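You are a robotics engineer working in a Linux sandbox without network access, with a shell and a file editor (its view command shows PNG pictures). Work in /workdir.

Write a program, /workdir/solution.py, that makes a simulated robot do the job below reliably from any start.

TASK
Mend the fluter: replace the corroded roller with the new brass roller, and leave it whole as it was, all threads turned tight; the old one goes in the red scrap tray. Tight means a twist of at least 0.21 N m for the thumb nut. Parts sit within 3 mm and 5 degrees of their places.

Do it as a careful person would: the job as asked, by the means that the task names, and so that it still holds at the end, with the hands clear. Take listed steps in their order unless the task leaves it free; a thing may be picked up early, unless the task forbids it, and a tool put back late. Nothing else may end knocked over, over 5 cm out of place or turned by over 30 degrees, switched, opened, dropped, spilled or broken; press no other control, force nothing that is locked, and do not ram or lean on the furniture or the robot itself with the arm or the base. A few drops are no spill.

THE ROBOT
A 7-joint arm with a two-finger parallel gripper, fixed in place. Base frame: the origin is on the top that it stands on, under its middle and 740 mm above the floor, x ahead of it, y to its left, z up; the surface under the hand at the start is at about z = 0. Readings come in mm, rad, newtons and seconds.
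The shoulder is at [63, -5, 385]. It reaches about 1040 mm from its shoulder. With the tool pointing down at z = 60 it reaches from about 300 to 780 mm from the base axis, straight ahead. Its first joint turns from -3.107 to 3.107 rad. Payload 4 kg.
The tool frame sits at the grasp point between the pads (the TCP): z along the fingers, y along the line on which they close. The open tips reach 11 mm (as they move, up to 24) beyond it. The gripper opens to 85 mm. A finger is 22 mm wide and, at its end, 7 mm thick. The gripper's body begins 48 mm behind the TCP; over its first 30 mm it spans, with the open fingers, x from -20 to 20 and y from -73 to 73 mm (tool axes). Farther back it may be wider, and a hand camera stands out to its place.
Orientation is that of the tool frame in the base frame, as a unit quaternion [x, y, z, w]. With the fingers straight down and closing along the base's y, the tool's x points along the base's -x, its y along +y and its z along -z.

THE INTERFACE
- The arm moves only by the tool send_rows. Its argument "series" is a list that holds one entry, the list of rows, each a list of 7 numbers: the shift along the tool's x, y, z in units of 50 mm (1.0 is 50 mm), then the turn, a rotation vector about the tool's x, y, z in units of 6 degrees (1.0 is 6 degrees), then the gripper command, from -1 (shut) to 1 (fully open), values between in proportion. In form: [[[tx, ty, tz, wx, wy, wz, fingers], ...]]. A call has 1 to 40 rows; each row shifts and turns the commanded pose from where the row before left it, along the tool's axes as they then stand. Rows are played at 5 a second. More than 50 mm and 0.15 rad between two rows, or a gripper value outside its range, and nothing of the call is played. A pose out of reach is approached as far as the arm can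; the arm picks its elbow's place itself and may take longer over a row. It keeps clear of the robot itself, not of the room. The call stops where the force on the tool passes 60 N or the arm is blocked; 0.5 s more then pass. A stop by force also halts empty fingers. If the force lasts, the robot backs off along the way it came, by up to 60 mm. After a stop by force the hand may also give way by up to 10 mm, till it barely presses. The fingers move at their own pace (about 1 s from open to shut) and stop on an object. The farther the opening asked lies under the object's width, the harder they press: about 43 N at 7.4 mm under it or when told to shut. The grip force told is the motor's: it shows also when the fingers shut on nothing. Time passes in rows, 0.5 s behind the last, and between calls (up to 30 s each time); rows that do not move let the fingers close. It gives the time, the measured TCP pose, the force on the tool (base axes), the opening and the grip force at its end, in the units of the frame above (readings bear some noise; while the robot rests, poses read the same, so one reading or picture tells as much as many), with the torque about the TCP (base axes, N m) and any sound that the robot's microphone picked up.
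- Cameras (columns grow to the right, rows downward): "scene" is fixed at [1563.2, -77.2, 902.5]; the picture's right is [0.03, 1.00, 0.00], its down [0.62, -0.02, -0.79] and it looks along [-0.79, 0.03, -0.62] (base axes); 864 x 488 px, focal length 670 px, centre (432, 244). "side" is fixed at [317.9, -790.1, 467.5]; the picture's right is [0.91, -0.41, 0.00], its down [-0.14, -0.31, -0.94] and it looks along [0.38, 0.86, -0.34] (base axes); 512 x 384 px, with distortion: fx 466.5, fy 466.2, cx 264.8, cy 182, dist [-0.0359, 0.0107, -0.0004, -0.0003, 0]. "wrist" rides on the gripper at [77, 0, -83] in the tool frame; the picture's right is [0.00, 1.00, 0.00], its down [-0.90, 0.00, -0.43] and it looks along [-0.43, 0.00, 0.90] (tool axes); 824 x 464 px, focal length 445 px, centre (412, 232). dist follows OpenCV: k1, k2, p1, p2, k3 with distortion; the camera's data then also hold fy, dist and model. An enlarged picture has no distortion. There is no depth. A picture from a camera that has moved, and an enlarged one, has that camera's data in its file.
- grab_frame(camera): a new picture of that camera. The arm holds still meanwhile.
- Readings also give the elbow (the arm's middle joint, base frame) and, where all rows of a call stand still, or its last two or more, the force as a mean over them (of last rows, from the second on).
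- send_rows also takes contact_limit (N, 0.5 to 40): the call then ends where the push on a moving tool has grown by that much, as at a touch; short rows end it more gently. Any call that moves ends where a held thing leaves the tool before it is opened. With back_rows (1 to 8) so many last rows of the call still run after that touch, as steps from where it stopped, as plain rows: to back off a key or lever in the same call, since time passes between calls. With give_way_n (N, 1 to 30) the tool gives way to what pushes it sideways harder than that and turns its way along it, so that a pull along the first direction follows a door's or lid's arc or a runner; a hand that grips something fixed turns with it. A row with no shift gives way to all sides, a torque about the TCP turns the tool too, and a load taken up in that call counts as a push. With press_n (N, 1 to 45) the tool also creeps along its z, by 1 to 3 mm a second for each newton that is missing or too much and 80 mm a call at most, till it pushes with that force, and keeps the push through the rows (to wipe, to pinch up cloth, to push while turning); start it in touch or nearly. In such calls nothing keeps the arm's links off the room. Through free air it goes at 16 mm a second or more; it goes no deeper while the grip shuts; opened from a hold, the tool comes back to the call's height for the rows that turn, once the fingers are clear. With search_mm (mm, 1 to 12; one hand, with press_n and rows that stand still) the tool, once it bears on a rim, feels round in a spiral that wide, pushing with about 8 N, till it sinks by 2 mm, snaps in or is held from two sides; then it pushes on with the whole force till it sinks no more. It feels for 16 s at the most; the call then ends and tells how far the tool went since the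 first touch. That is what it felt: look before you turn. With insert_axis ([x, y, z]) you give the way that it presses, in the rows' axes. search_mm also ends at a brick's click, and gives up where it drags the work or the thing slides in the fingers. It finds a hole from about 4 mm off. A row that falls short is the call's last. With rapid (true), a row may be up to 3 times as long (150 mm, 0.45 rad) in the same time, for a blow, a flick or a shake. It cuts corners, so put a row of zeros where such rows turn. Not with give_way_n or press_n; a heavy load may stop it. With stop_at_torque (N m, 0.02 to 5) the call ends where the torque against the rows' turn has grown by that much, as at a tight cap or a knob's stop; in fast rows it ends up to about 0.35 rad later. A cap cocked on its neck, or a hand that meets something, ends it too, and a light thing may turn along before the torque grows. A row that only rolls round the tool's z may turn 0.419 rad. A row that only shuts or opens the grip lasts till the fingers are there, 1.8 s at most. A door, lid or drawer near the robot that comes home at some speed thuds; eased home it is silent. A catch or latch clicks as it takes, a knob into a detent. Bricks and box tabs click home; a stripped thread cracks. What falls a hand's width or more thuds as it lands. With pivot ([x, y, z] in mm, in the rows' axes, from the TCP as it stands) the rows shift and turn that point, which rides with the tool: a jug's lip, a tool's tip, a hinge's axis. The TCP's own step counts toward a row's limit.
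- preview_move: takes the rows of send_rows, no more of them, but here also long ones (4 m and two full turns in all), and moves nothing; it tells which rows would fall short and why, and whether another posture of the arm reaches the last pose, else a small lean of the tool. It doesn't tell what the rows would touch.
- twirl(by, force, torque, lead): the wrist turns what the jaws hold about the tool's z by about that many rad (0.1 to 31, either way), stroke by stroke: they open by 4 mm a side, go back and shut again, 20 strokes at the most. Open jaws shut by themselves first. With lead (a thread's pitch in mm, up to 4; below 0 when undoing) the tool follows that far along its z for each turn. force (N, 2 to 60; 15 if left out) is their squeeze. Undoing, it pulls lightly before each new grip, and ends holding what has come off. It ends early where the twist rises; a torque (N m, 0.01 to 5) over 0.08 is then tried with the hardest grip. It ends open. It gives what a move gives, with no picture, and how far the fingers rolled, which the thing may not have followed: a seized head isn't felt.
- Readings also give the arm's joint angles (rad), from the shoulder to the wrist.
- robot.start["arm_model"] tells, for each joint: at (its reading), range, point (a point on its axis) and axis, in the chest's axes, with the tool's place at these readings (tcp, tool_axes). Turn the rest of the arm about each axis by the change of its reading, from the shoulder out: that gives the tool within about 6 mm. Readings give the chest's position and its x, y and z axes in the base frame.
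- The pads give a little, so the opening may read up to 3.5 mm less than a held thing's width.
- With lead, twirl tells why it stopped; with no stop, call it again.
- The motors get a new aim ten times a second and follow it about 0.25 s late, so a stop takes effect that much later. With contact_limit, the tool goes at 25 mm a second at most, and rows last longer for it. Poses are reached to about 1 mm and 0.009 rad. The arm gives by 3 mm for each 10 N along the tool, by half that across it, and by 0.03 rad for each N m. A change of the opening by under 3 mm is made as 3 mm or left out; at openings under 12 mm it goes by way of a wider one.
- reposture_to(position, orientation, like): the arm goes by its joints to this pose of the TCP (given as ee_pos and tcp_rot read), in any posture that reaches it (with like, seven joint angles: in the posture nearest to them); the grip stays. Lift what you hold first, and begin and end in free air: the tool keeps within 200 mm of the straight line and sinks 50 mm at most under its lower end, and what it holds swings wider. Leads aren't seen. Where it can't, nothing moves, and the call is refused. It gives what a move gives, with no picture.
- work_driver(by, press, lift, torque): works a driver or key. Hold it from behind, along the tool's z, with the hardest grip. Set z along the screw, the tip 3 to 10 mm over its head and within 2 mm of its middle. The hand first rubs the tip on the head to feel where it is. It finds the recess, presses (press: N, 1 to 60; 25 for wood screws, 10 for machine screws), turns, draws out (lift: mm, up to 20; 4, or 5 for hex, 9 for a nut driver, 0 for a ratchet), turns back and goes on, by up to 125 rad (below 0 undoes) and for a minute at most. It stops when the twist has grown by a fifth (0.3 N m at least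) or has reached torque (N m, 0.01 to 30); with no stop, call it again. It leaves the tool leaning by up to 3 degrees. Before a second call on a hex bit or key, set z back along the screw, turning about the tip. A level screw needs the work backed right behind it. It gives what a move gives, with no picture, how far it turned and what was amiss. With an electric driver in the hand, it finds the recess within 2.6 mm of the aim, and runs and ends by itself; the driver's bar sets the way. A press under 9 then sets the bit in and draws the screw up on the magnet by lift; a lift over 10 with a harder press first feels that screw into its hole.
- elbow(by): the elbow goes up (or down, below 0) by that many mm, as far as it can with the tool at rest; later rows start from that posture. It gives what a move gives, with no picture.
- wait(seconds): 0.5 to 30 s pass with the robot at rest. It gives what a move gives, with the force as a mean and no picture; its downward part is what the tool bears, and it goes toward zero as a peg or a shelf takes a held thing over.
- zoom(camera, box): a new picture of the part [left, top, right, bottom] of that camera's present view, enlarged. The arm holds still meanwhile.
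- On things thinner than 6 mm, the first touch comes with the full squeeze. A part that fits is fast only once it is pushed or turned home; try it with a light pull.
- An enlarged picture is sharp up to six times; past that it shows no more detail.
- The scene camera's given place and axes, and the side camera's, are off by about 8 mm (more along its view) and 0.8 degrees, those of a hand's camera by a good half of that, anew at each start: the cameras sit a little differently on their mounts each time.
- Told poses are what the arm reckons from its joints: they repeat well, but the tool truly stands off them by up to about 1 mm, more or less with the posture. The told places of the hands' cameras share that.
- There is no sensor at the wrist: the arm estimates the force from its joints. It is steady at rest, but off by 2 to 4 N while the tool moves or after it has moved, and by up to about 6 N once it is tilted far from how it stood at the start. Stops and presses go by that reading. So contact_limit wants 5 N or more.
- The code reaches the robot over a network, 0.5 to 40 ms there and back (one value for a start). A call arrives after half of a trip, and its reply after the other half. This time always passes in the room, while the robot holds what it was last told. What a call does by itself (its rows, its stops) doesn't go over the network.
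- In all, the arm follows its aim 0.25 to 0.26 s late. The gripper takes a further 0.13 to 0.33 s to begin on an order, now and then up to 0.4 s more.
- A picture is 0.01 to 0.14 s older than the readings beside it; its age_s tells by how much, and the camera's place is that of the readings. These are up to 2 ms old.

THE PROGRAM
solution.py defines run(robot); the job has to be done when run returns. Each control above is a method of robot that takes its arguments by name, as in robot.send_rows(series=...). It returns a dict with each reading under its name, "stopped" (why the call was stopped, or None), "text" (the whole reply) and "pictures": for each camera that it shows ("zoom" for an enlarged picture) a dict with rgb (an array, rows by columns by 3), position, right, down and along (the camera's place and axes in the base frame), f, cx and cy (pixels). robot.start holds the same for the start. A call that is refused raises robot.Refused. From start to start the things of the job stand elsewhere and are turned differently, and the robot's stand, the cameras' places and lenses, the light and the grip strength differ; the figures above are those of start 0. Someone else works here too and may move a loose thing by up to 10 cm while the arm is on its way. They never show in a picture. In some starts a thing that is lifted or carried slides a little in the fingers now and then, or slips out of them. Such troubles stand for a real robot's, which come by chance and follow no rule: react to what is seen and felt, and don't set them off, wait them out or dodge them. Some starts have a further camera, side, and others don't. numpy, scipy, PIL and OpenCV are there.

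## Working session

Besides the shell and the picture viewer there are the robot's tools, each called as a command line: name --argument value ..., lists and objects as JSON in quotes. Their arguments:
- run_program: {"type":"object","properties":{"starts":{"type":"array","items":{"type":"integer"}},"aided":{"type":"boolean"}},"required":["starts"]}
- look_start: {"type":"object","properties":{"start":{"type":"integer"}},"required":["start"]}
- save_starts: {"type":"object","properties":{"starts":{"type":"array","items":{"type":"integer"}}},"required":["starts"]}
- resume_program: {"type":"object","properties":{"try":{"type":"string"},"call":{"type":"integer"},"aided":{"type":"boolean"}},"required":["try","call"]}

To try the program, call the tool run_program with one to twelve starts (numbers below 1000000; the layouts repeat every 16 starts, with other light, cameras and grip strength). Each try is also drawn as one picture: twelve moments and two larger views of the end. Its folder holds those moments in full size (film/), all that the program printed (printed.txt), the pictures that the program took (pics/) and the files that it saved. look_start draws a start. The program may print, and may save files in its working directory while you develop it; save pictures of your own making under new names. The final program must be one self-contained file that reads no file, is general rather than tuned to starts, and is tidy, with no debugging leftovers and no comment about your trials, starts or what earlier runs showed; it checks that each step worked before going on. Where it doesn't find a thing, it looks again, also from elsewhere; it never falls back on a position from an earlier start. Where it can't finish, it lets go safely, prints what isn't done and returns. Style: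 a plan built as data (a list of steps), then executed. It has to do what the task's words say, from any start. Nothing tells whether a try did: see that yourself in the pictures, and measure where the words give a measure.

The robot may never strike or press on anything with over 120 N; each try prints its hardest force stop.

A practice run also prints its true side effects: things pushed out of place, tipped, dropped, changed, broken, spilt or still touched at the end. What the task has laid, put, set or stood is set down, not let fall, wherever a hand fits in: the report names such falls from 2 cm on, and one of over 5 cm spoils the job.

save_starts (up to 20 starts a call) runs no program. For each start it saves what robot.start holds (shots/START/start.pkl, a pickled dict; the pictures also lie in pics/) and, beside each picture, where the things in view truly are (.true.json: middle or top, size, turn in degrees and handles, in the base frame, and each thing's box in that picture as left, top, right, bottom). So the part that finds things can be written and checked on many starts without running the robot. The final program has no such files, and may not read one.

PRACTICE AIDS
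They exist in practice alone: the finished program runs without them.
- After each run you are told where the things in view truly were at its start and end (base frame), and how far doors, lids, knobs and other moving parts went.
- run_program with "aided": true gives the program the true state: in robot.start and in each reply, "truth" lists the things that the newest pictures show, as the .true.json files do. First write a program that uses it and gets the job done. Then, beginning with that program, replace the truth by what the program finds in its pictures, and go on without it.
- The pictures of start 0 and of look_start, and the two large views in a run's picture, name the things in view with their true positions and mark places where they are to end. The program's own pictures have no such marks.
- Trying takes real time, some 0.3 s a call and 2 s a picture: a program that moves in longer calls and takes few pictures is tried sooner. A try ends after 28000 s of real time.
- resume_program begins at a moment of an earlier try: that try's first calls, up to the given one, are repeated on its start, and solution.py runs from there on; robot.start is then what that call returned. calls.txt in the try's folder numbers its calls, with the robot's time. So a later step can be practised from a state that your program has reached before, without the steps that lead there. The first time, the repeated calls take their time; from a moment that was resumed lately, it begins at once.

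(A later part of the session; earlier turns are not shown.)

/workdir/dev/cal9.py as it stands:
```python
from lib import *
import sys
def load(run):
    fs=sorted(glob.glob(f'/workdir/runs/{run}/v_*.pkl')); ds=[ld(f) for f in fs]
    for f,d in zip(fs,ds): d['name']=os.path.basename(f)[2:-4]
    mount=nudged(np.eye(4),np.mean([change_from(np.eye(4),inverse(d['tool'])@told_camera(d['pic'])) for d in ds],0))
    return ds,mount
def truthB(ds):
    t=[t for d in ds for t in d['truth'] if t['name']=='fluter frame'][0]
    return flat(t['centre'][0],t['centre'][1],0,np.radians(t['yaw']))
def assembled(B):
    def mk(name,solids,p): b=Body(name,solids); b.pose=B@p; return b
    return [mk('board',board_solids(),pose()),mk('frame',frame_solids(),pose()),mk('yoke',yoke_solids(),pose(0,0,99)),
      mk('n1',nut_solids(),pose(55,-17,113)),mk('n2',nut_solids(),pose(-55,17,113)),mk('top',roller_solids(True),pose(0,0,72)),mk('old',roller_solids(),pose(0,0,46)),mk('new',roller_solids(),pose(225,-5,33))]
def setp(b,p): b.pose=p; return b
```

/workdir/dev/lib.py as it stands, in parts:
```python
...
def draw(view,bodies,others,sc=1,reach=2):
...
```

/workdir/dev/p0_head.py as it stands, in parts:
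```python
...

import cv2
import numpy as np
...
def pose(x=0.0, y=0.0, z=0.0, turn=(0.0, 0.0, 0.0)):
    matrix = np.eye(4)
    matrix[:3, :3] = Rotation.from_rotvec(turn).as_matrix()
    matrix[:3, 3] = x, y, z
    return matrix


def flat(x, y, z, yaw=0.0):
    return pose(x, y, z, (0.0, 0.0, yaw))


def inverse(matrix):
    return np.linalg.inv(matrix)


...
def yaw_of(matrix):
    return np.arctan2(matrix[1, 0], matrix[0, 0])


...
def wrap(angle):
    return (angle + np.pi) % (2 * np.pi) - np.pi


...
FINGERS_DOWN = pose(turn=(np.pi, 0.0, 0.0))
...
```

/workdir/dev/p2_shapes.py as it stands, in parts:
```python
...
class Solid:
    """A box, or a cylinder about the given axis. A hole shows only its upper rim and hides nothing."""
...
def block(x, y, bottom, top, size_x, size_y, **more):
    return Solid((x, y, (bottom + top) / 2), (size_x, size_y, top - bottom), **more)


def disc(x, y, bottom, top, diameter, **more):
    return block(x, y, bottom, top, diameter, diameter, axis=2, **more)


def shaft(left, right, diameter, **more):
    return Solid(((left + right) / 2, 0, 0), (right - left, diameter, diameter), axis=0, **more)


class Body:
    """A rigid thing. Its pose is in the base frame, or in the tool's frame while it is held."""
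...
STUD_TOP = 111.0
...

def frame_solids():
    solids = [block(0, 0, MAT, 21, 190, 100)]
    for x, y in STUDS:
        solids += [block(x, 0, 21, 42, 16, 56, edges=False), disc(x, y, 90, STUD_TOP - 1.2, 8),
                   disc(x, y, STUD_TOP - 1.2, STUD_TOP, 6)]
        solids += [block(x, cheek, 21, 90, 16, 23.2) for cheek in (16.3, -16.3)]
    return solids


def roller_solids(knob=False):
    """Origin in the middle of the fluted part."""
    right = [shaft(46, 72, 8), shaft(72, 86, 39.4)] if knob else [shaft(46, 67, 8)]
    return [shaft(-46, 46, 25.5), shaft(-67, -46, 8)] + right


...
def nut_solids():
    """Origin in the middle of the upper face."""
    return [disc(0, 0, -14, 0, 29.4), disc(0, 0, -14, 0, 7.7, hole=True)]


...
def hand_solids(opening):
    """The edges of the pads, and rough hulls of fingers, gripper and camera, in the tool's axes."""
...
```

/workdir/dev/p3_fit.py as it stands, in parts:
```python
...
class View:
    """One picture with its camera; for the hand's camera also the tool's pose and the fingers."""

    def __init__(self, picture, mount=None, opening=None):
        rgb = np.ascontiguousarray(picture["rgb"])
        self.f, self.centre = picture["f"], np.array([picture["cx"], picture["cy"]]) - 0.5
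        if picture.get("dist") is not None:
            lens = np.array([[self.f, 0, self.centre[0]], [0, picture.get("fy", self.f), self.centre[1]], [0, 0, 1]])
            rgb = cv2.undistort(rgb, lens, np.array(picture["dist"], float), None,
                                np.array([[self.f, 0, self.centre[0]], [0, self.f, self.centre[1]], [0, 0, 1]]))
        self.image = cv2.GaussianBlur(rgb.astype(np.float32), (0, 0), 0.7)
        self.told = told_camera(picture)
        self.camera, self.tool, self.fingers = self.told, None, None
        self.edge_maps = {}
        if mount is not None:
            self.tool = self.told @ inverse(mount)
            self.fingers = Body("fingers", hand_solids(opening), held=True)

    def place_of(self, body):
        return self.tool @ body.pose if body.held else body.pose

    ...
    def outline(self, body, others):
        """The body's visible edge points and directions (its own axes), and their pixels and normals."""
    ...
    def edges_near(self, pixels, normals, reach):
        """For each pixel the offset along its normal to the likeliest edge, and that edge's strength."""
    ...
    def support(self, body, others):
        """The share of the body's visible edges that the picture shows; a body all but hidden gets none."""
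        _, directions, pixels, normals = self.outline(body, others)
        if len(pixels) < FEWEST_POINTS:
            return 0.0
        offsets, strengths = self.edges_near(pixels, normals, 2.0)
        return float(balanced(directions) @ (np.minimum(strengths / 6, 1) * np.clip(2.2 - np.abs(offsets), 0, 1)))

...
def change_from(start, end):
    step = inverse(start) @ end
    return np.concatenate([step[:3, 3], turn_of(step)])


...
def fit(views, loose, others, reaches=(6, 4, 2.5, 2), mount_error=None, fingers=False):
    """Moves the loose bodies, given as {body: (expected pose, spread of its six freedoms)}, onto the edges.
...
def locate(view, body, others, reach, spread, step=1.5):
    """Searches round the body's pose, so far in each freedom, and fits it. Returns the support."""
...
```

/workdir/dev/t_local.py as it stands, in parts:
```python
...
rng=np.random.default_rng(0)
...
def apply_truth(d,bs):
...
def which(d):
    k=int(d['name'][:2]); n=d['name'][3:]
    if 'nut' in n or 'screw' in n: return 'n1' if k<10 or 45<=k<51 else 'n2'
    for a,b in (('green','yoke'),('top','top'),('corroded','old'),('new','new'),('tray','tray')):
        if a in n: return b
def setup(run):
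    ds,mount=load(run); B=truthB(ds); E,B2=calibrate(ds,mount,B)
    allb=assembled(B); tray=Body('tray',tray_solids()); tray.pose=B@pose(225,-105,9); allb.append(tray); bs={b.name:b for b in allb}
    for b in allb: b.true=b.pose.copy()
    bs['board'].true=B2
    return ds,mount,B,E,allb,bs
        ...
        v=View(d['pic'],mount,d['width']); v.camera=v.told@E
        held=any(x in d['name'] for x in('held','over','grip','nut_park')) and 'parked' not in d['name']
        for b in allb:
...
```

```bash
cd /workdir; df -h . | tail -1; du -sh runs; ls runs/009_start0/pics | head -8; cat runs/009_start0/pics/$(ls runs/009_start0/pics | grep json | sed -n 3p); echo; head -5 runs/009_start0/calls.txt | cut -c1-300; grep -n "twirl\|rose\|too hard" runs/009_start0/printed.txt | cut -c1-700; grep -n "placed\|on stud\|pressed\|parked\|pull" runs/009_start0/printed.txt | cut -c1-220
```

```text
/dev/vda        252G  2.0G   80G   3% /
410M	runs
000_scene.json
000_scene.png
000_side.json
000_side.png
000_wrist.json
000_wrist.png
004_wrist.json
004_wrist.png
{"position": [342.0, 299.9, 393.6], "right": [-0.0014, 1.0, 0.0002], "down": [0.9033, 0.0012, 0.4291], "along": [0.4291, 0.0008, -0.9033], "f": 445.1, "cx": 412.0, "cy": 232.0, "age_s": 0.043}
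1 1.2 s send_rows
2 5.2 s send_rows
3 5.2 s grab_frame
4 8.1 s send_rows
5 8.1 s grab_frame
100:500.4 clock: 518.3 | ee_pos: [609.8, -78.9, 122.6] | tcp_rot: [0.993, 0.119, -0.001, 0.0] | ft_force: [1.3, -0.4, 0.4] | mean force: [1.3, -0.34, 0.44] | ft_torque: [0.19, 0.02, 0.02] | width: 44.4 | gripper_force: 0.0 | joint angles: [-0.337, 0.93, -0.351, 1.428, 0.375, 0.85, 0.106] | fingers rolled: 3.002 | strokes: 3 | stopped: the twist at the wrist rose to the torque asked for
118:688.1 clock: 740.9 | ee_pos: [508.1, -133.1, 125.8] | tcp_rot: [0.795, -0.607, -0.004, -0.004] | ft_force: [1.4, -0.7, 0.0] | mean force: [1.43, -0.79, -0.03] | ft_torque: [0.1, 0.3, -0.07] | width: 13.9 | gripper_force: 0.1 | joint angles: [-0.126, 0.761, 0.264, 1.782, -0.323, 0.648, -0.723] | fingers rolled: 6.807 | strokes: 6 | stopped: it turns too hard, or the strokes slip, at about 0.23 N m
18:113.1 pull [ 54.4 -17.4 136. ] aim [ 55.1 -17.  134. ] [0.8, 0.4, -0.7] [0.04, 0.06, -0.18] 29.2 42.7 j7 1.801 
20:125.9 parked [ 44.8 107.5  35.1] aim [ 45.  108.   35.1] [0.6, 0.1, 1.9] [0.1, 0.1, -0.07] 29.2 42.5 j7 -0.051 stopped in row 22: the force on the tool changed by as much as was asked; the commanded pose now lies on t
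39:225.3 pull [-55.3  16.4 135.9] aim [-54.9  17.1 134.1] [1.4, 0.3, -0.1] [-0.02, 0.21, -0.2] 29.2 43.1 j7 1.67 
41:237.0 parked [-45.6 107.7  34.5] aim [-45.  108.   34.5] [0.8, -0.5, 0.9] [0.13, 0.19, -0.13] 29.2 43.0 j7 0.051 stopped in row 21: the force on the tool changed by as much as was asked; the commanded pose now lies on
48:258.0 placed green yoke [-224.9   -5.1   42. ] aim [-225.   -5.   42.] [1.4, -0.7, -0.9] [0.29, 0.2, -0.07] 54.0 41.3 j7 0.639 stopped in row 16: the force on the tool changed by as much as was asked; the commanded po
55:280.2 placed top roller [-224.6   94.8   63.6] aim [-225.    95.    63.6] [0.4, 0.3, -2.3] [0.14, -0.17, -0.08] 25.2 42.7 j7 0.38 stopped in row 9: the force on the tool changed by as much as was asked; the commanded 
62:308.0 placed corroded roller [ 225.8 -105.5   37.5] aim [ 224.9 -104.7   33. ] [1.6, 0.2, 5.1] [-0.06, 0.31, -0.18] 25.2 42.7 j7 0.796 
69:337.9 placed new brass roller [ 0.6 -0.2 58.1] aim [ 0.   0.  58.1] [1.8, -0.2, -2.0] [0.09, 0.32, -0.1] 25.2 43.1 j7 0.445 stopped in row 8: the force on the tool changed by as much as was asked; the commanded pose n
76:363.4 placed top roller [-0.4 -0.1 93.7] aim [ 0.   0.  93.7] [1.4, 0.4, -1.2] [-0.03, 0.26, -0.11] 25.6 43.0 j7 0.466 stopped in row 29: the force on the tool changed by as much as was asked; the commanded pose now l
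83:390.2 placed green yoke [  0.5  -0.2 107.2] aim [ -0.   -0.  107.2] [1.1, 0.1, -0.8] [0.14, 0.08, -0.08] 54.0 41.7 j7 0.487 stopped in row 22: the force on the tool changed by as much as was asked; the commanded pose 
88:410.6 on stud [ 55.2 -16.9 132.9] aim [ 55.1 -16.9 132.9] [1.6, 1.1, 1.2] [-0.04, 0.15, 0.09] 28.8 43.2 j7 1.731 stopped in row 8: the force on the tool changed by as much as was asked; the commanded pose now lies on 
89:411.3 pressed [ 55.2 -16.9 132.9] aim [ 55.1 -16.9 131.9] [1.1, 1.0, 3.4] [-0.05, 0.16, 0.08] 28.8 42.4 j7 1.731 
105:541.0 on stud [-54.8  17.2 134.6] aim [-54.9  17.2 134.6] [1.0, 0.0, 0.6] [0.01, 0.24, -0.02] 0.0 34.1 j7 1.58 stopped in row 11: the force on the tool changed by as much as was asked; the commanded pose now lies on 
106:541.7 pressed [-54.9  17.1 134.5] aim [-54.9  17.2 133.6] [0.5, -0.2, 2.6] [0.01, 0.24, -0.03] 0.0 32.9 j7 1.58 
```

```bash
cd /workdir/dev; python3 - <<'E'
s=open('p2_shapes.py').read()
s=s.replace('return [disc(0, 0, -14, 0, 29.4), disc(0, 0, -14, 0, 7.7, hole=True)]','return [disc(0, 0, -10.5, 0, 29.4), disc(0, 0, -14, 0, 7.7, hole=True), disc(0, 0, -14, -10.5, 16, edges=False)]')
s=s.replace('''        solids += [block(x, 0, 21, 42, 16, 56, edges=False), disc(x, y, 90, STUD_TOP - 1.2, 8),
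                   disc(x, y, STUD_TOP - 1.2, STUD_TOP, 6)]
''','''        solids += [block(x, 0, 21, 42, 16, 56, edges=False)] + stud_solids(x, y)
''')
s=s.replace('''def frame_solids():''','''def stud_solids(x=0.0, y=0.0):
    return [disc(x, y, 90, STUD_TOP - 1.2, 8), disc(x, y, STUD_TOP - 1.2, STUD_TOP, 6)]


def frame_solids():''')
s=s.replace("shaft(-46, 46, 25.5)","shaft(-46, 46, 25.3)")
s+='''

def hand_undersides(opening):
    """Points on the faces of the hand that lead as it comes down, in the tool's axes."""
    hulls = [s for s in hand_solids(opening) if not s.edges]
    hulls += [block(77, 0, -110, -62, 54, 50), block(0, 0, -150, -76, 90, 90)]
    across = np.array([(x, y, 1) for x in np.linspace(-1, 1, 4) for y in np.linspace(-1, 1, 3)])
    return np.vstack([s.centre + across * s.half for s in hulls])


def joined(name, bodies):
    """One rigid body from several that stand parallel, with the axes of the first."""
    whole = Body(name, [])
    for body in bodies:
        offset = (inverse(bodies[0].pose) @ body.pose)[:3, 3]
        whole.solids += [Solid(s.centre + offset, 2 * s.half, s.axis, s.edges, s.hole) for s in body.solids]
    return whole
'''
open('p2_shapes.py','w').write(s)
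s=open('p3_fit.py').read()
s=s.replace('''    def __init__(self, picture, mount=None, opening=None):
        rgb = np.ascontiguousarray(picture["rgb"])
        self.f, self.centre = picture["f"], np.array([picture["cx"], picture["cy"]]) - 0.5
''','''    def __init__(self, picture, mount=None, opening=None):
        rgb = np.ascontiguousarray(picture["rgb"])
        self.f, self.centre = picture["f"], np.array([picture["cx"], picture["cy"]]) - 0.5
''')
s=s.replace('''    def place_of(self, body):''','''    def halved(self):
        """The view at half the size, in which flutes and knurls close to the camera blur into outlines."""
        small = copy.copy(self)
        small.image = cv2.GaussianBlur(cv2.resize(self.image, None, fx=0.5, fy=0.5, interpolation=cv2.INTER_AREA),
                                       (0, 0), 0.6)
        small.f, small.centre, small.edge_maps = self.f / 2, (self.centre + 0.5) / 2 - 0.5, {}
        return small

    def place_of(self, body):''')
open('p3_fit.py','w').write(s)
s=open('p0_head.py').read()
s=s.replace("import cv2","import copy\n\nimport cv2")
open('p0_head.py','w').write(s)
E
cat > t_hand.py <<'E'
from t_local import *
for run in sys.argv[1:]:
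    ds,mount,B,E,allb,bs=setup(run)
    for d in ds:
        apply_truth(d,bs); n=which(d)
        held=any(x in d['name'] for x in('held','over','grip','nut_park')) and 'parked' not in d['name']
        if not n or not held: continue
        v=View(d['pic'],mount,d['width']); v.camera=v.told@E; v=v.halved()
        for b in allb:
            if abs(wrap(yaw_of(b.true)-yaw_of(B)))>2: b.true=b.true@flat(0,0,0,np.pi)
            b.pose=b.true.copy(); b.held=False
        b=bs[n]; b.held=True; out=[]
        nut=n in('n1','n2')
        nom=pose(0,0,11.7 if nut else 7.7 if n=='yoke' else 12.5)@FINGERS_DOWN
        if n=='top' and (inverse(v.tool)@b.true)[0,0]<0: nom=nom@flat(0,0,0,np.pi)
        if d['width']<5: v=View(d['pic'],mount,29); v.camera=v.told@E; v=v.halved()
        def rep(s):
            e=change_from(nom,b.pose); out.append(f'{s:.2f} '+str(np.round(e[[0,1,2,4,5]]*[1,1,1,57.3,57.3],1)))
        b.pose=nom.copy(); fit([v],{b:(nom,[.6,.5,.3,.003,.005,.003])},allb,(3,2.5,2)); rep(v.support(b,allb))
        for k in range(3):
            b.pose=nom@pose(rng.uniform(-3,3),0,rng.uniform(-3,3),(0,rng.uniform(-.05,.05),0))
            rep(locate(v,b,allb,(8,0,8,0,.2,0),[2,.5,2,.003,.04,.003]))
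        print(d['name'].ljust(18),*[o.ljust(34) for o in out])
        cv2.imwrite(f"/tmp/h_{run}_{d['name'][:2]}.png",draw(v,[b],allb,2)[...,::-1])
E
python3 t_hand.py 009_start0 009_start10 009_start11
```

```text
fingers 0.9593549108756131 [-4.75  1.11  2.07 -0.33  1.25  2.  ]
whole 0.9140945660908819 [ 1.91 -0.66  0.2  -0.   -0.   -0.  ]
E [-4.87  0.73  2.28 -3.32  4.05  4.9 ] [ 0.45  0.34  0.01  0.    0.   -0.09] [0.92, 0.88, 0.93] [0.93, 0.98, 1.0]
07_nut_held        0.98 [ 0.2  0.  -0.1 -0.   0. ]    0.99 [-0.5 -0.  -1.1  0.1 -0. ]    0.98 [ 0.5  0.   0.2 -1.5 -0. ]    0.98 [-0.9 -0.  -1.7  2.2  0. ]   
08_nut_park        0.97 [ 0.3  0.1 -0.1 -0.   0. ]    1.00 [-1.3 -0.1 -2.3  1.7  0. ]    1.00 [-0.9 -0.  -1.7  2.3  0. ]    1.00 [-1.3 -0.1 -2.3  2.5  0. ]   
11_nut_held        0.96 [ 0.  0. -0.  0. -0.]         0.96 [-0.8 -0.1 -0.9  1.3  0. ]    0.97 [-0.5  0.  -0.7  2.8  0. ]    0.98 [-1.7 -0.1 -2.5  6.2  0. ]   
12_nut_park        0.97 [ 0.  0. -0.  0.  0.]         0.98 [-0.5  0.  -0.5 -0.9 -0. ]    0.98 [-0.4 -0.  -0.7  1.3  0. ]    0.97 [-0.7 -0.  -1.1  1.9  0. ]   
15_grip_green      0.79 [ 0.3 -0.   0.2 -0.  -0. ]    0.87 [ 0.4  0.2  0.9 -0.4  0.1]    0.88 [ 0.2  0.2  1.1 -0.2  0.1]    0.88 [ 0.3  0.3  1.4 -0.   0. ]   
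16_held_green      0.94 [ 0.4  0.   0.2 -0.1 -0. ]    0.95 [ 0.6  0.   0.8  0.4 -0. ]    0.95 [ 0.5  0.   0.4 -0.1 -0. ]    0.95 [ 0.5  0.   0.5 -0.  -0. ]   
17_over_green      0.93 [ 0.4 -0.   0.2 -0.1 -0. ]    0.93 [ 0.4 -0.   0.4 -0.1 -0. ]    0.93 [ 0.4 -0.   0.4 -0.1 -0. ]    0.93 [ 0.4 -0.   0.5 -0.1 -0. ]   
20_grip_top        0.66 [-0.2 -0.2  0.  -0.   0. ]    0.91 [ 1.4  0.3  3.3 -1.   0. ]    0.89 [ 0.5  0.2  4.7  1.8 -0. ]    0.91 [ 0.5  0.2  4.9  1.9 -0. ]   
21_held_top        0.80 [-0.2 -0.1 -0.  -0.  -0. ]    0.88 [ 0.6  0.1  4.6  1.9 -0. ]    0.87 [ 0.5  0.1  3.6  1.4 -0. ]    0.88 [0.5 0.  3.5 1.9 0. ]        
22_over_top        0.70 [-0.2 -0.   0.  -0.  -0. ]    0.81 [ 0.5  0.1  4.4  1.9 -0. ]    0.81 [ 0.5  0.1  4.4  1.8 -0. ]    0.82 [ 0.6  0.1  4.9  1.9 -0. ]   
25_grip_corroded   0.57 [-0. -0.  0. -0.  0.]         0.80 [ 0.9  0.2  7.5  1.8 -0. ]    0.80 [ 1.   0.1  7.2  1.3 -0. ]    0.78 [ 0.5  0.2  6.9  3.1 -0. ]   
26_held_corroded   0.51 [ 0.1 -0.1  0.  -0.  -0. ]    0.86 [ 0.8  0.1  7.3  3.6 -0.1]    0.85 [ 0.9  0.2  7.6  2.7 -0. ]    0.87 [ 0.9  0.2  7.8  3.1 -0.1]   
28_over_corroded   0.60 [-0.1 -0.2  0.   0.  -0. ]    0.83 [ 1.   0.3  9.1  2.2 -0. ]    0.87 [ 0.8  0.2  7.2  2.1 -0. ]    0.81 [ 0.8  0.3  7.4  2.2 -0. ]   
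31_grip_new        0.71 [-0.1 -0.1  0.  -0.  -0. ]    0.84 [ 0.  -0.2 -1.5 -3.7  0. ]    0.84 [-0.  -0.3 -2.  -3.7  0.1]    0.85 [ 0.1 -0.4 -2.4 -4.4  0.1]   
32_held_new        0.70 [ 0.1 -0.2  0.  -0.  -0. ]    0.88 [ 0.7  0.1  6.3  1.7 -0. ]    0.87 [ 0.6  0.1  6.2  1.6 -0. ]    0.88 [0.7 0.1 5.9 0.7 0. ]        
33_over_new        0.74 [-0.1 -0.3  0.  -0.   0. ]    0.94 [ 1.   0.1  7.4  1.5 -0. ]    0.94 [0.8 0.  6.6 1.1 0. ]         0.93 [ 0.9  0.1  8.9  3.6 -0. ]   
36_grip_top        0.47 [ 0.  -0.   0.  -0.  -0.1]    0.53 [-6.2 -0.2 -3.5  5.6 -0. ]    0.76 [ 1.2  0.1  1.4 -8.5  0. ]    0.75 [ 1.1  0.1  1.4 -8.4  0. ]   
37_held_top        0.50 [-0.   0.1 -0.   0.  -0. ]    0.82 [ 1.1  0.1  2.5 -7.9  0. ]    0.80 [ 0.9  0.   1.8 -7.9  0. ]    0.82 [ 1.1  0.   1.8 -8.3  0. ]   
38_over_top        0.52 [-0.   0.1  0.  -0.  -0. ]    0.82 [ 0.9  0.   1.6 -8.   0. ]    0.82 [ 0.9  0.   1.6 -8.1  0. ]    0.81 [ 1.   0.1  2.5 -7.8  0. ]   
41_grip_green      0.92 [ 0.1 -0.1  0.2 -0.1 -0.1]    0.93 [ 0.2 -0.1  1.2  0.8 -0. ]    0.93 [ 0.2 -0.1  1.2  0.7 -0. ]    0.93 [ 0.1 -0.1  0.6 -0.  -0.1]   
42_held_green      0.95 [ 0.1 -0.1  0.2 -0.1 -0.1]    0.98 [ 0.1 -0.1  0.6 -0.  -0.1]    0.97 [ 0.1 -0.1  0.7  0.1 -0.1]    0.97 [ 0.1 -0.1  0.6 -0.1 -0.1]   
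43_over_green      0.95 [ 0.1 -0.1  0.2 -0.1 -0.1]    0.95 [ 0.1 -0.1  0.1 -0.7 -0.1]    0.95 [ 0.1 -0.1  0.1 -0.7 -0.1]    0.95 [ 0.2 -0.1  0.1 -0.7 -0.1]   
46_over_nut        0.83 [ 0.1  0.2 -0.1 -0.  -0. ]    0.93 [-1.3 -0.  -2.4  0.8  0. ]    0.92 [-0.7  0.  -1.7 -0.4 -0. ]    0.91 [-0.2  0.  -1.  -1.6 -0. ]   
52_over_nut        0.27 [-0.1  0.   0.  -0.  -0. ]    0.32 [ 1.  -0.  -0.2  0.5  0. ]    0.33 [-2.1 -0.1  2.2 11.1  0. ]    0.38 [ 0.2  0.2  6.2 14.  -0. ]   
fingers 0.9815714201480852 [-0.25 -0.12 -7.41  0.25  0.07  0.14]
whole 0.8975972677674043 [ 0.12 -0.25 -0.24  0.   -0.   -0.  ]
E [-0.52 -0.   -7.49  1.48  1.63 -1.11] [ 0.2  -0.4  -0.01 -0.   -0.   -0.01] [0.89, 0.9, 0.87] [0.98, 0.97, 0.95]
07_nut_held        0.95 [ 0.1  0.1 -0.   0.   0. ]    0.97 [-1.9  0.  -2.9  2.1  0. ]    0.95 [-1.1  0.1 -1.8  0.8 -0. ]    0.95 [-0.9  0.1 -1.6  1.  -0. ]   
08_nut_park        0.95 [ 0.2  0.  -0.1 -0.  -0. ]    0.99 [-1.8 -0.  -3.   6.9 -0. ]    0.99 [-2.5 -0.  -3.6  3.6 -0. ]    0.99 [-1.8  0.  -2.9  5.  -0. ]   
11_nut_held        0.89 [ 0.  -0.1 -0.  -0.   0. ]    0.91 [-2.6 -0.1 -3.6  0.6  0. ]    0.90 [-0.4 -0.  -0.6  0.3 -0. ]    0.89 [-0.7 -0.  -1.1  0.4 -0. ]   
12_nut_park        0.96 [ 0.1 -0.  -0.  -0.  -0. ]    0.98 [-2.3 -0.  -3.2  2.2 -0. ]    0.98 [-1.9 -0.  -2.7  2.4 -0. ]    0.98 [-1.   0.  -1.3  2.6 -0. ]   
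15_grip_green      0.69 [ 0.  -0.   0.1 -0.1 -0. ]    0.84 [ 0.9  0.3  1.4 -1.1  0.1]    0.84 [ 0.9  0.3  1.3 -1.3  0.1]    0.84 [ 0.9  0.3  1.2 -1.1  0.1]   
16_held_green      0.90 [ 0.4  0.   0.2 -0.1 -0. ]    0.91 [ 0.7 -0.   0.8  0.4 -0. ]    0.92 [ 0.7 -0.   0.9  0.4 -0. ]    0.92 [ 0.7 -0.   0.8  0.5 -0. ]   
17_over_green      0.86 [ 0.6 -0.   0.2 -0.1 -0. ]    0.93 [ 0.8 -0.   0.9  0.4 -0. ]    0.93 [ 0.8 -0.   0.8  0.3 -0. ]    0.95 [ 0.8 -0.   1.   0.6 -0. ]   
20_grip_top        0.63 [-0.2  0.1 -0.  -0.  -0. ]    0.89 [-3.1 -0.   8.3  1.8  0. ]    0.89 [-3.1 -0.1  6.1  3.5 -0. ]    0.93 [-2.9 -0.   7.7  2.   0. ]   
21_held_top        0.74 [ 0.1  0.2  0.  -0.   0. ]    0.89 [-1.5 -0.1  8.5 -1.8 -0. ]    0.88 [-1.  -0.1  6.6 -1.4 -0. ]    0.89 [-1.3 -0.1  7.4 -1.2  0. ]   
22_over_top        0.73 [0.5 0.1 0.  0.  0. ]         0.83 [-0.4 -0.2  4.8 -1.7  0. ]    0.82 [ 0.2 -0.2  4.4 -2.9 -0. ]    0.82 [ 0.1 -0.2  4.7 -2.8 -0. ]   
25_grip_corroded   0.68 [-0.5 -0.1  0.  -0.  -0. ]    0.83 [0.8 0.1 7.5 3.4 0. ]         0.86 [1.  0.1 8.7 3.8 0. ]         0.85 [ 0.7  0.2  9.3  5.5 -0. ]   
26_held_corroded   0.71 [-0.  -0.1  0.  -0.   0. ]    0.96 [1.1 0.1 8.  2.8 0. ]         0.95 [ 0.9  0.1  6.3  1.8 -0. ]    0.95 [0.9 0.1 6.5 2.  0. ]        
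28_over_corroded   0.73 [-0.5 -0.1  0.  -0.  -0. ]    0.88 [0.9 0.1 6.8 3.  0. ]         0.88 [1.1 0.1 6.7 1.5 0. ]         0.86 [1.2 0.2 6.3 0.8 0. ]        
31_grip_new        0.73 [-0.3  0.   0.  -0.   0. ]    0.89 [ 1.   0.1  6.1  2.2 -0. ]    0.81 [ 1.6  0.2  2.6 -2.1 -0. ]    0.91 [ 0.9  0.1  6.   2.5 -0. ]   
32_held_new        0.77 [-0.4  0.1  0.  -0.   0. ]    0.95 [ 1.6  0.1  9.1  3.3 -0. ]    0.93 [1.5 0.1 8.  2.6 0. ]         0.91 [2.  0.1 7.6 0.5 0. ]        
33_over_new        0.83 [-0.3  0.   0.  -0.   0. ]    0.93 [1.4 0.  6.3 1.3 0. ]         0.95 [1.7 0.1 7.9 1.5 0. ]         0.93 [1.4 0.  6.3 1.2 0. ]        
36_grip_top        0.72 [-0.2  0.  -0.  -0.   0. ]    0.81 [-0.5 -0.3  3.3 -9.5  0. ]    0.83 [ -1.   -0.1   6.3 -11.8   0.1] 0.81 [-0.5 -0.3  3.5 -9.8  0. ]   
37_held_top        0.74 [-0.1 -0.1 -0.  -0.   0. ]    0.95 [ 0.3 -0.5  0.8 -9.3 -0. ]    0.96 [ 0.2 -0.5  1.2 -9.5 -0. ]    0.94 [ 0.5 -0.4  0.3 -9.6 -0. ]   
38_over_top        0.70 [-0.2  0.1  0.  -0.   0. ]    0.96 [ -1.2  -0.    6.1 -11.3   0. ] 0.90 [ -0.3  -0.3   3.  -10.4   0. ] 0.97 [ -1.2  -0.    5.8 -10.8   0. ]
41_grip_green      0.82 [ 0.5  0.   0.1 -0.1 -0. ]    0.93 [ 0.9  0.   0.6  0.4 -0. ]    0.94 [ 1.   0.   0.2 -0.1 -0. ]    0.92 [ 0.9  0.   0.6  0.3 -0. ]   
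fingers 0.894317939444079 [-4.56 -1.7   4.18 -0.06 -0.31  1.34]
whole 0.9113498168228411 [-2.73 -0.64  0.56 -0.    0.01  0.01]
E [ -2.89  -1.87   4.14  -1.46 -11.94   8.08] [-0.19 -0.09  0.05  0.    0.    0.05] [0.91, 0.86, 0.75] [0.9, 0.99, 0.98]
07_nut_held        0.95 [-0.4  0.   0.1  0.   0. ]    0.95 [-2.5  0.1 -2.2  2.2 -0. ]    0.97 [-1.4  0.1 -0.8  2.  -0. ]    0.96 [-1.9  0.1 -1.3  1.1 -0. ]   
08_nut_park        0.97 [-0.4  0.   0.1  0.   0. ]    0.97 [-0.7  0.1 -0.1  1.3 -0. ]    0.98 [-0.9  0.1 -0.3  1.6 -0. ]    0.97 [-1.3  0.1 -0.8  1.7  0. ]   
11_nut_held        0.91 [ 0.1 -0.1 -0.  -0.   0. ]    0.97 [-2.9  0.  -3.8  3.4 -0. ]    0.94 [-2.6 -0.  -2.9  0.8  0. ]    0.96 [-2.4 -0.  -3.2  3.6  0. ]   
12_nut_park        0.94 [ 0.1 -0.  -0.  -0.   0. ]    0.99 [-2.  -0.1 -2.8  3.3 -0. ]    1.00 [-1.7 -0.1 -2.2  3.5 -0. ]    1.00 [-1.4 -0.1 -1.9  1.4  0. ]   
15_grip_green      0.89 [ 0.3 -0.2  0.1 -0.1 -0. ]    0.97 [ 0.3  0.1  1.1 -0.5  0.1]    0.95 [ 0.3  0.2  1.  -0.8  0. ]    0.97 [ 0.3  0.1  1.  -0.6  0. ]   
16_held_green      0.93 [ 0.4  0.   0.3 -0.2  0. ]    0.95 [ 0.4  0.   1.   0.  -0. ]    0.95 [ 0.4  0.   0.9 -0.  -0. ]    0.94 [ 0.5  0.   1.   0.2 -0. ]   
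17_over_green      0.87 [ 0.3  0.   0.3 -0.1  0. ]    0.90 [ 0.4 -0.   1.  -0.   0. ]    0.91 [ 0.4 -0.   1.2  0.3 -0. ]    0.91 [ 0.3 -0.   0.9 -0.2  0. ]   
20_grip_top        0.79 [ 0.6 -0.1 -0.   0.   0. ]    0.86 [-0.3 -0.2  0.2  2.9  0. ]    0.84 [-0.1  0.1  5.6  2.9  0. ]    0.87 [-0.2  0.1  3.4  2.9 -0. ]   
21_held_top        0.83 [-0.3 -0.   0.  -0.  -0. ]    0.88 [-0.3 -0.   2.1  2.9  0. ]    0.88 [ 0.7  0.2  2.5  0.3 -0. ]    0.88 [ 0.6  0.2  2.8  0.7 -0. ]   
22_over_top        0.68 [-0.3  0.   0.  -0.  -0. ]    0.82 [0.1 0.1 5.2 3.  0. ]         0.84 [-0.3  0.  -1.3  2.8 -0.1]    0.84 [-0.3 -0.1  0.2  3.  -0. ]   
25_grip_corroded   0.48 [ 0.  -0.1  0.   0.  -0. ]    0.85 [ 1.1 -0.2  6.2  1.1 -0. ]    0.84 [ 0.8 -0.   7.3  2.8 -0.1]    0.84 [ 0.9 -0.   7.5  2.8 -0.1]   
26_held_corroded   0.52 [ 0.2 -0.   0.   0.   0. ]    0.88 [1.2 0.1 8.9 4.2 0. ]         0.86 [ 1.3  0.2  9.   3.5 -0. ]    0.88 [1.2 0.1 8.8 4.1 0. ]        
```

```bash
cd /workdir/dev; cat > t_dims.py <<'E'
from t_local import *
S=[]
for run in ['009_start0','009_start10','009_start11']:
    ds,mount,B,E,allb,bs=setup(run)
    for d in ds:
        apply_truth(d,bs); n=which(d)
        held=any(x in d['name'] for x in('held','over','nut_park')) and 'parked' not in d['name']
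        if not n or not held or d['width']<5 or int(d['name'][:2]) in(37,38,46): continue
        v=View(d['pic'],mount,d['width']); v.camera=v.told@E
        b=bs[n]; nut=n in('n1','n2')
        if abs(wrap(yaw_of(b.true)-yaw_of(B)))>2: b.true=b.true@flat(0,0,0,np.pi)
        nom=pose(0,0,11.7 if nut else 7.7 if n=='yoke' else 12.5)@FINGERS_DOWN
        if n=='top' and (inverse(v.tool)@b.true)[0,0]<0: nom=nom@flat(0,0,0,np.pi)
        S.append(('nut' if nut else n,v,nom))
def sweep(label,kinds,make,vals,sel):
    out=[]
    for x in vals:
        sc=[]
        for n,v,nom in S:
            if n not in kinds: continue
            b=Body('b',make(x),True); b.pose=nom
            p,dr,px,nr=v.outline(b,[]); m=sel(p,dr,x)
            if m.sum()<3: continue
            o,st=v.edges_near(px[m],nr[m],1.5); sc.append(np.mean(np.minimum(st,25)*(np.abs(o)<1)))
        out.append(np.mean(sc))
    print(label); print('  '+' '.join(f'{x:.1f}:{s:.1f}' for x,s in zip(vals,out)))
R=('old','new','top'); al=lambda p,d,x:np.abs(d[:,0])>.7; ac=lambda p,d,x:np.abs(d[:,0])<.7
sweep('body side',R,lambda x:[shaft(-46,46,x)],np.arange(24,29.5,.4),al)
sweep('body end dia',R,lambda x:[shaft(-46,46,x)],np.arange(22,29.5,.5),ac)
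sweep('body end x',R,lambda x:[shaft(-x,x,26)],np.arange(44,48,.3),lambda p,d,x:np.abs(d[:,0])<.7)
sweep('journal',R,lambda x:[shaft(48,65,x),shaft(-65,-48,x)],np.arange(7,9.6,.2),al)
sweep('journal end',('old','new'),lambda x:[shaft(0,x,7.6)],np.arange(65,69,.3),lambda p,d,x:(np.abs(d[:,0])<.7)&(p[:,0]>10))
sweep('journal root',R,lambda x:[shaft(-x,x,8.2)],np.arange(44,48,.3),lambda p,d,x:(np.abs(d[:,0])<.7)&(p[:,2]<0))
sweep('knob x',('top',),lambda x:[shaft(x,100,39.4)],np.arange(69,75,.4),lambda p,d,x:(np.abs(d[:,0])<.7)&(p[:,0]<90))
sweep('knob dia',('top',),lambda x:[shaft(72,86,x)],np.arange(37,43,.4),al)
sweep('nut dia',('nut',),lambda x:[disc(0,0,-10,0,x)],np.arange(28,32,.3),lambda p,d,x:p[:,2]>-.01)
sweep('nut h',('nut',),lambda x:[disc(0,0,-x,0,29.8)],np.arange(8,15,.5),lambda p,d,x:p[:,2]<-x+.01)
sweep('nut hole',('nut',),lambda x:[disc(0,0,-10,0,x,hole=True)],np.arange(6.5,9.5,.2),lambda p,d,x:p[:,2]>-.01)
sweep('yoke w',('yoke',),lambda x:[block(0,0,-9,0,144,x)],np.arange(53,56,.2),al)
sweep('yoke l',('yoke',),lambda x:[block(0,0,-9,0,x,54)],np.arange(142,147,.4),ac)
sweep('yoke hole',('yoke',),lambda x:[disc(55,-17,-9,0,x,hole=True)],np.arange(8,11,.2),lambda p,d,x:p[:,2]>-.01)
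E
python3 t_dims.py | grep -v "^fingers\|^whole\|^E "
```

```text
body side
  24.0:3.0 24.4:6.1 24.8:6.6 25.2:5.1 25.6:3.7 26.0:2.2 26.4:1.4 26.8:0.5 27.2:4.0 27.6:15.5 28.0:19.0 28.4:10.4 28.8:1.6 29.2:0.8
body end dia
  22.0:2.2 22.5:2.5 23.0:3.1 23.5:2.8 24.0:2.5 24.5:2.3 25.0:2.1 25.5:2.0 26.0:3.4 26.5:3.2 27.0:2.0 27.5:1.5 28.0:1.6 28.5:1.7 29.0:1.6
body end x
  44.0:0.8 44.3:1.0 44.6:2.2 44.9:3.5 45.2:4.6 45.5:4.6 45.8:3.8 46.1:2.6 46.4:1.5 46.7:0.9 47.0:0.7 47.3:0.6 47.6:0.7 47.9:0.6
journal
  7.0:0.9 7.2:0.6 7.4:2.2 7.6:6.6 7.8:12.8 8.0:16.7 8.2:18.3 8.4:13.8 8.6:8.0 8.8:4.2 9.0:1.3 9.2:1.3 9.4:1.4
journal end
  65.0:0.7 65.3:0.2 65.6:0.5 65.9:0.7 66.2:0.8 66.5:2.4 66.8:5.7 67.1:4.7 67.4:10.5 67.7:4.9 68.0:3.2 68.3:2.9 68.6:1.3 68.9:1.0
journal root
  44.0:0.3 44.3:0.6 44.6:1.0 44.9:0.4 45.2:0.3 45.5:0.3 45.8:0.3 46.1:0.6 46.4:0.4 46.7:0.4 47.0:0.6 47.3:0.5 47.6:0.5 47.9:0.3
knob x
  69.0:0.4 69.4:0.9 69.8:1.6 70.2:1.2 70.6:0.6 71.0:0.2 71.4:0.5 71.8:0.3 72.2:0.4 72.6:4.3 73.0:7.0 73.4:0.3 73.8:0.1 74.2:0.1 74.6:0.1
knob dia
  37.0:5.1 37.4:5.7 37.8:6.4 38.2:5.3 38.6:5.3 39.0:0.7 39.4:1.1 39.8:6.2 40.2:19.2 40.6:15.3 41.0:0.0 41.4:1.8 41.8:3.2 42.2:0.0 42.6:0.0
nut dia
  28.0:2.8 28.3:5.3 28.6:6.9 28.9:8.5 29.2:9.1 29.5:8.5 29.8:7.5 30.1:6.2 30.4:4.8 30.7:3.6 31.0:3.0 31.3:2.3 31.6:1.8 31.9:1.8
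nut h
  8.0:6.6 8.5:8.9 9.0:10.4 9.5:10.1 10.0:5.4 10.5:3.4 11.0:1.8 11.5:1.5 12.0:1.3 12.5:1.3 13.0:1.0 13.5:1.7 14.0:1.4 14.5:1.4
nut hole
  6.5:1.0 6.7:1.1 6.9:2.0 7.1:3.1 7.3:3.7 7.5:5.1 7.7:7.9 7.9:9.7 8.1:11.4 8.3:13.3 8.5:14.4 8.7:13.6 8.9:11.3 9.1:9.3 9.3:7.2
yoke w
  53.0:0.1 53.2:0.5 53.4:0.1 53.6:3.1 53.8:7.0 54.0:14.1 54.2:18.9 54.4:21.2 54.6:19.9 54.8:15.4 55.0:7.8 55.2:2.9 55.4:0.6 55.6:0.7 55.8:0.8
yoke l
  142.0:0.0 142.4:0.0 142.8:0.0 143.2:0.6 143.6:4.5 144.0:6.7 144.4:9.9 144.8:10.2 145.2:7.8 145.6:5.5 146.0:0.7 146.4:0.8 146.8:1.3
yoke hole
  8.0:1.3 8.2:1.3 8.4:1.6 8.6:2.5 8.8:2.8 9.0:5.9 9.2:7.3 9.4:7.8 9.6:7.4 9.8:7.6 10.0:10.4 10.2:12.9 10.4:14.0 10.6:13.0 10.8:12.4
```

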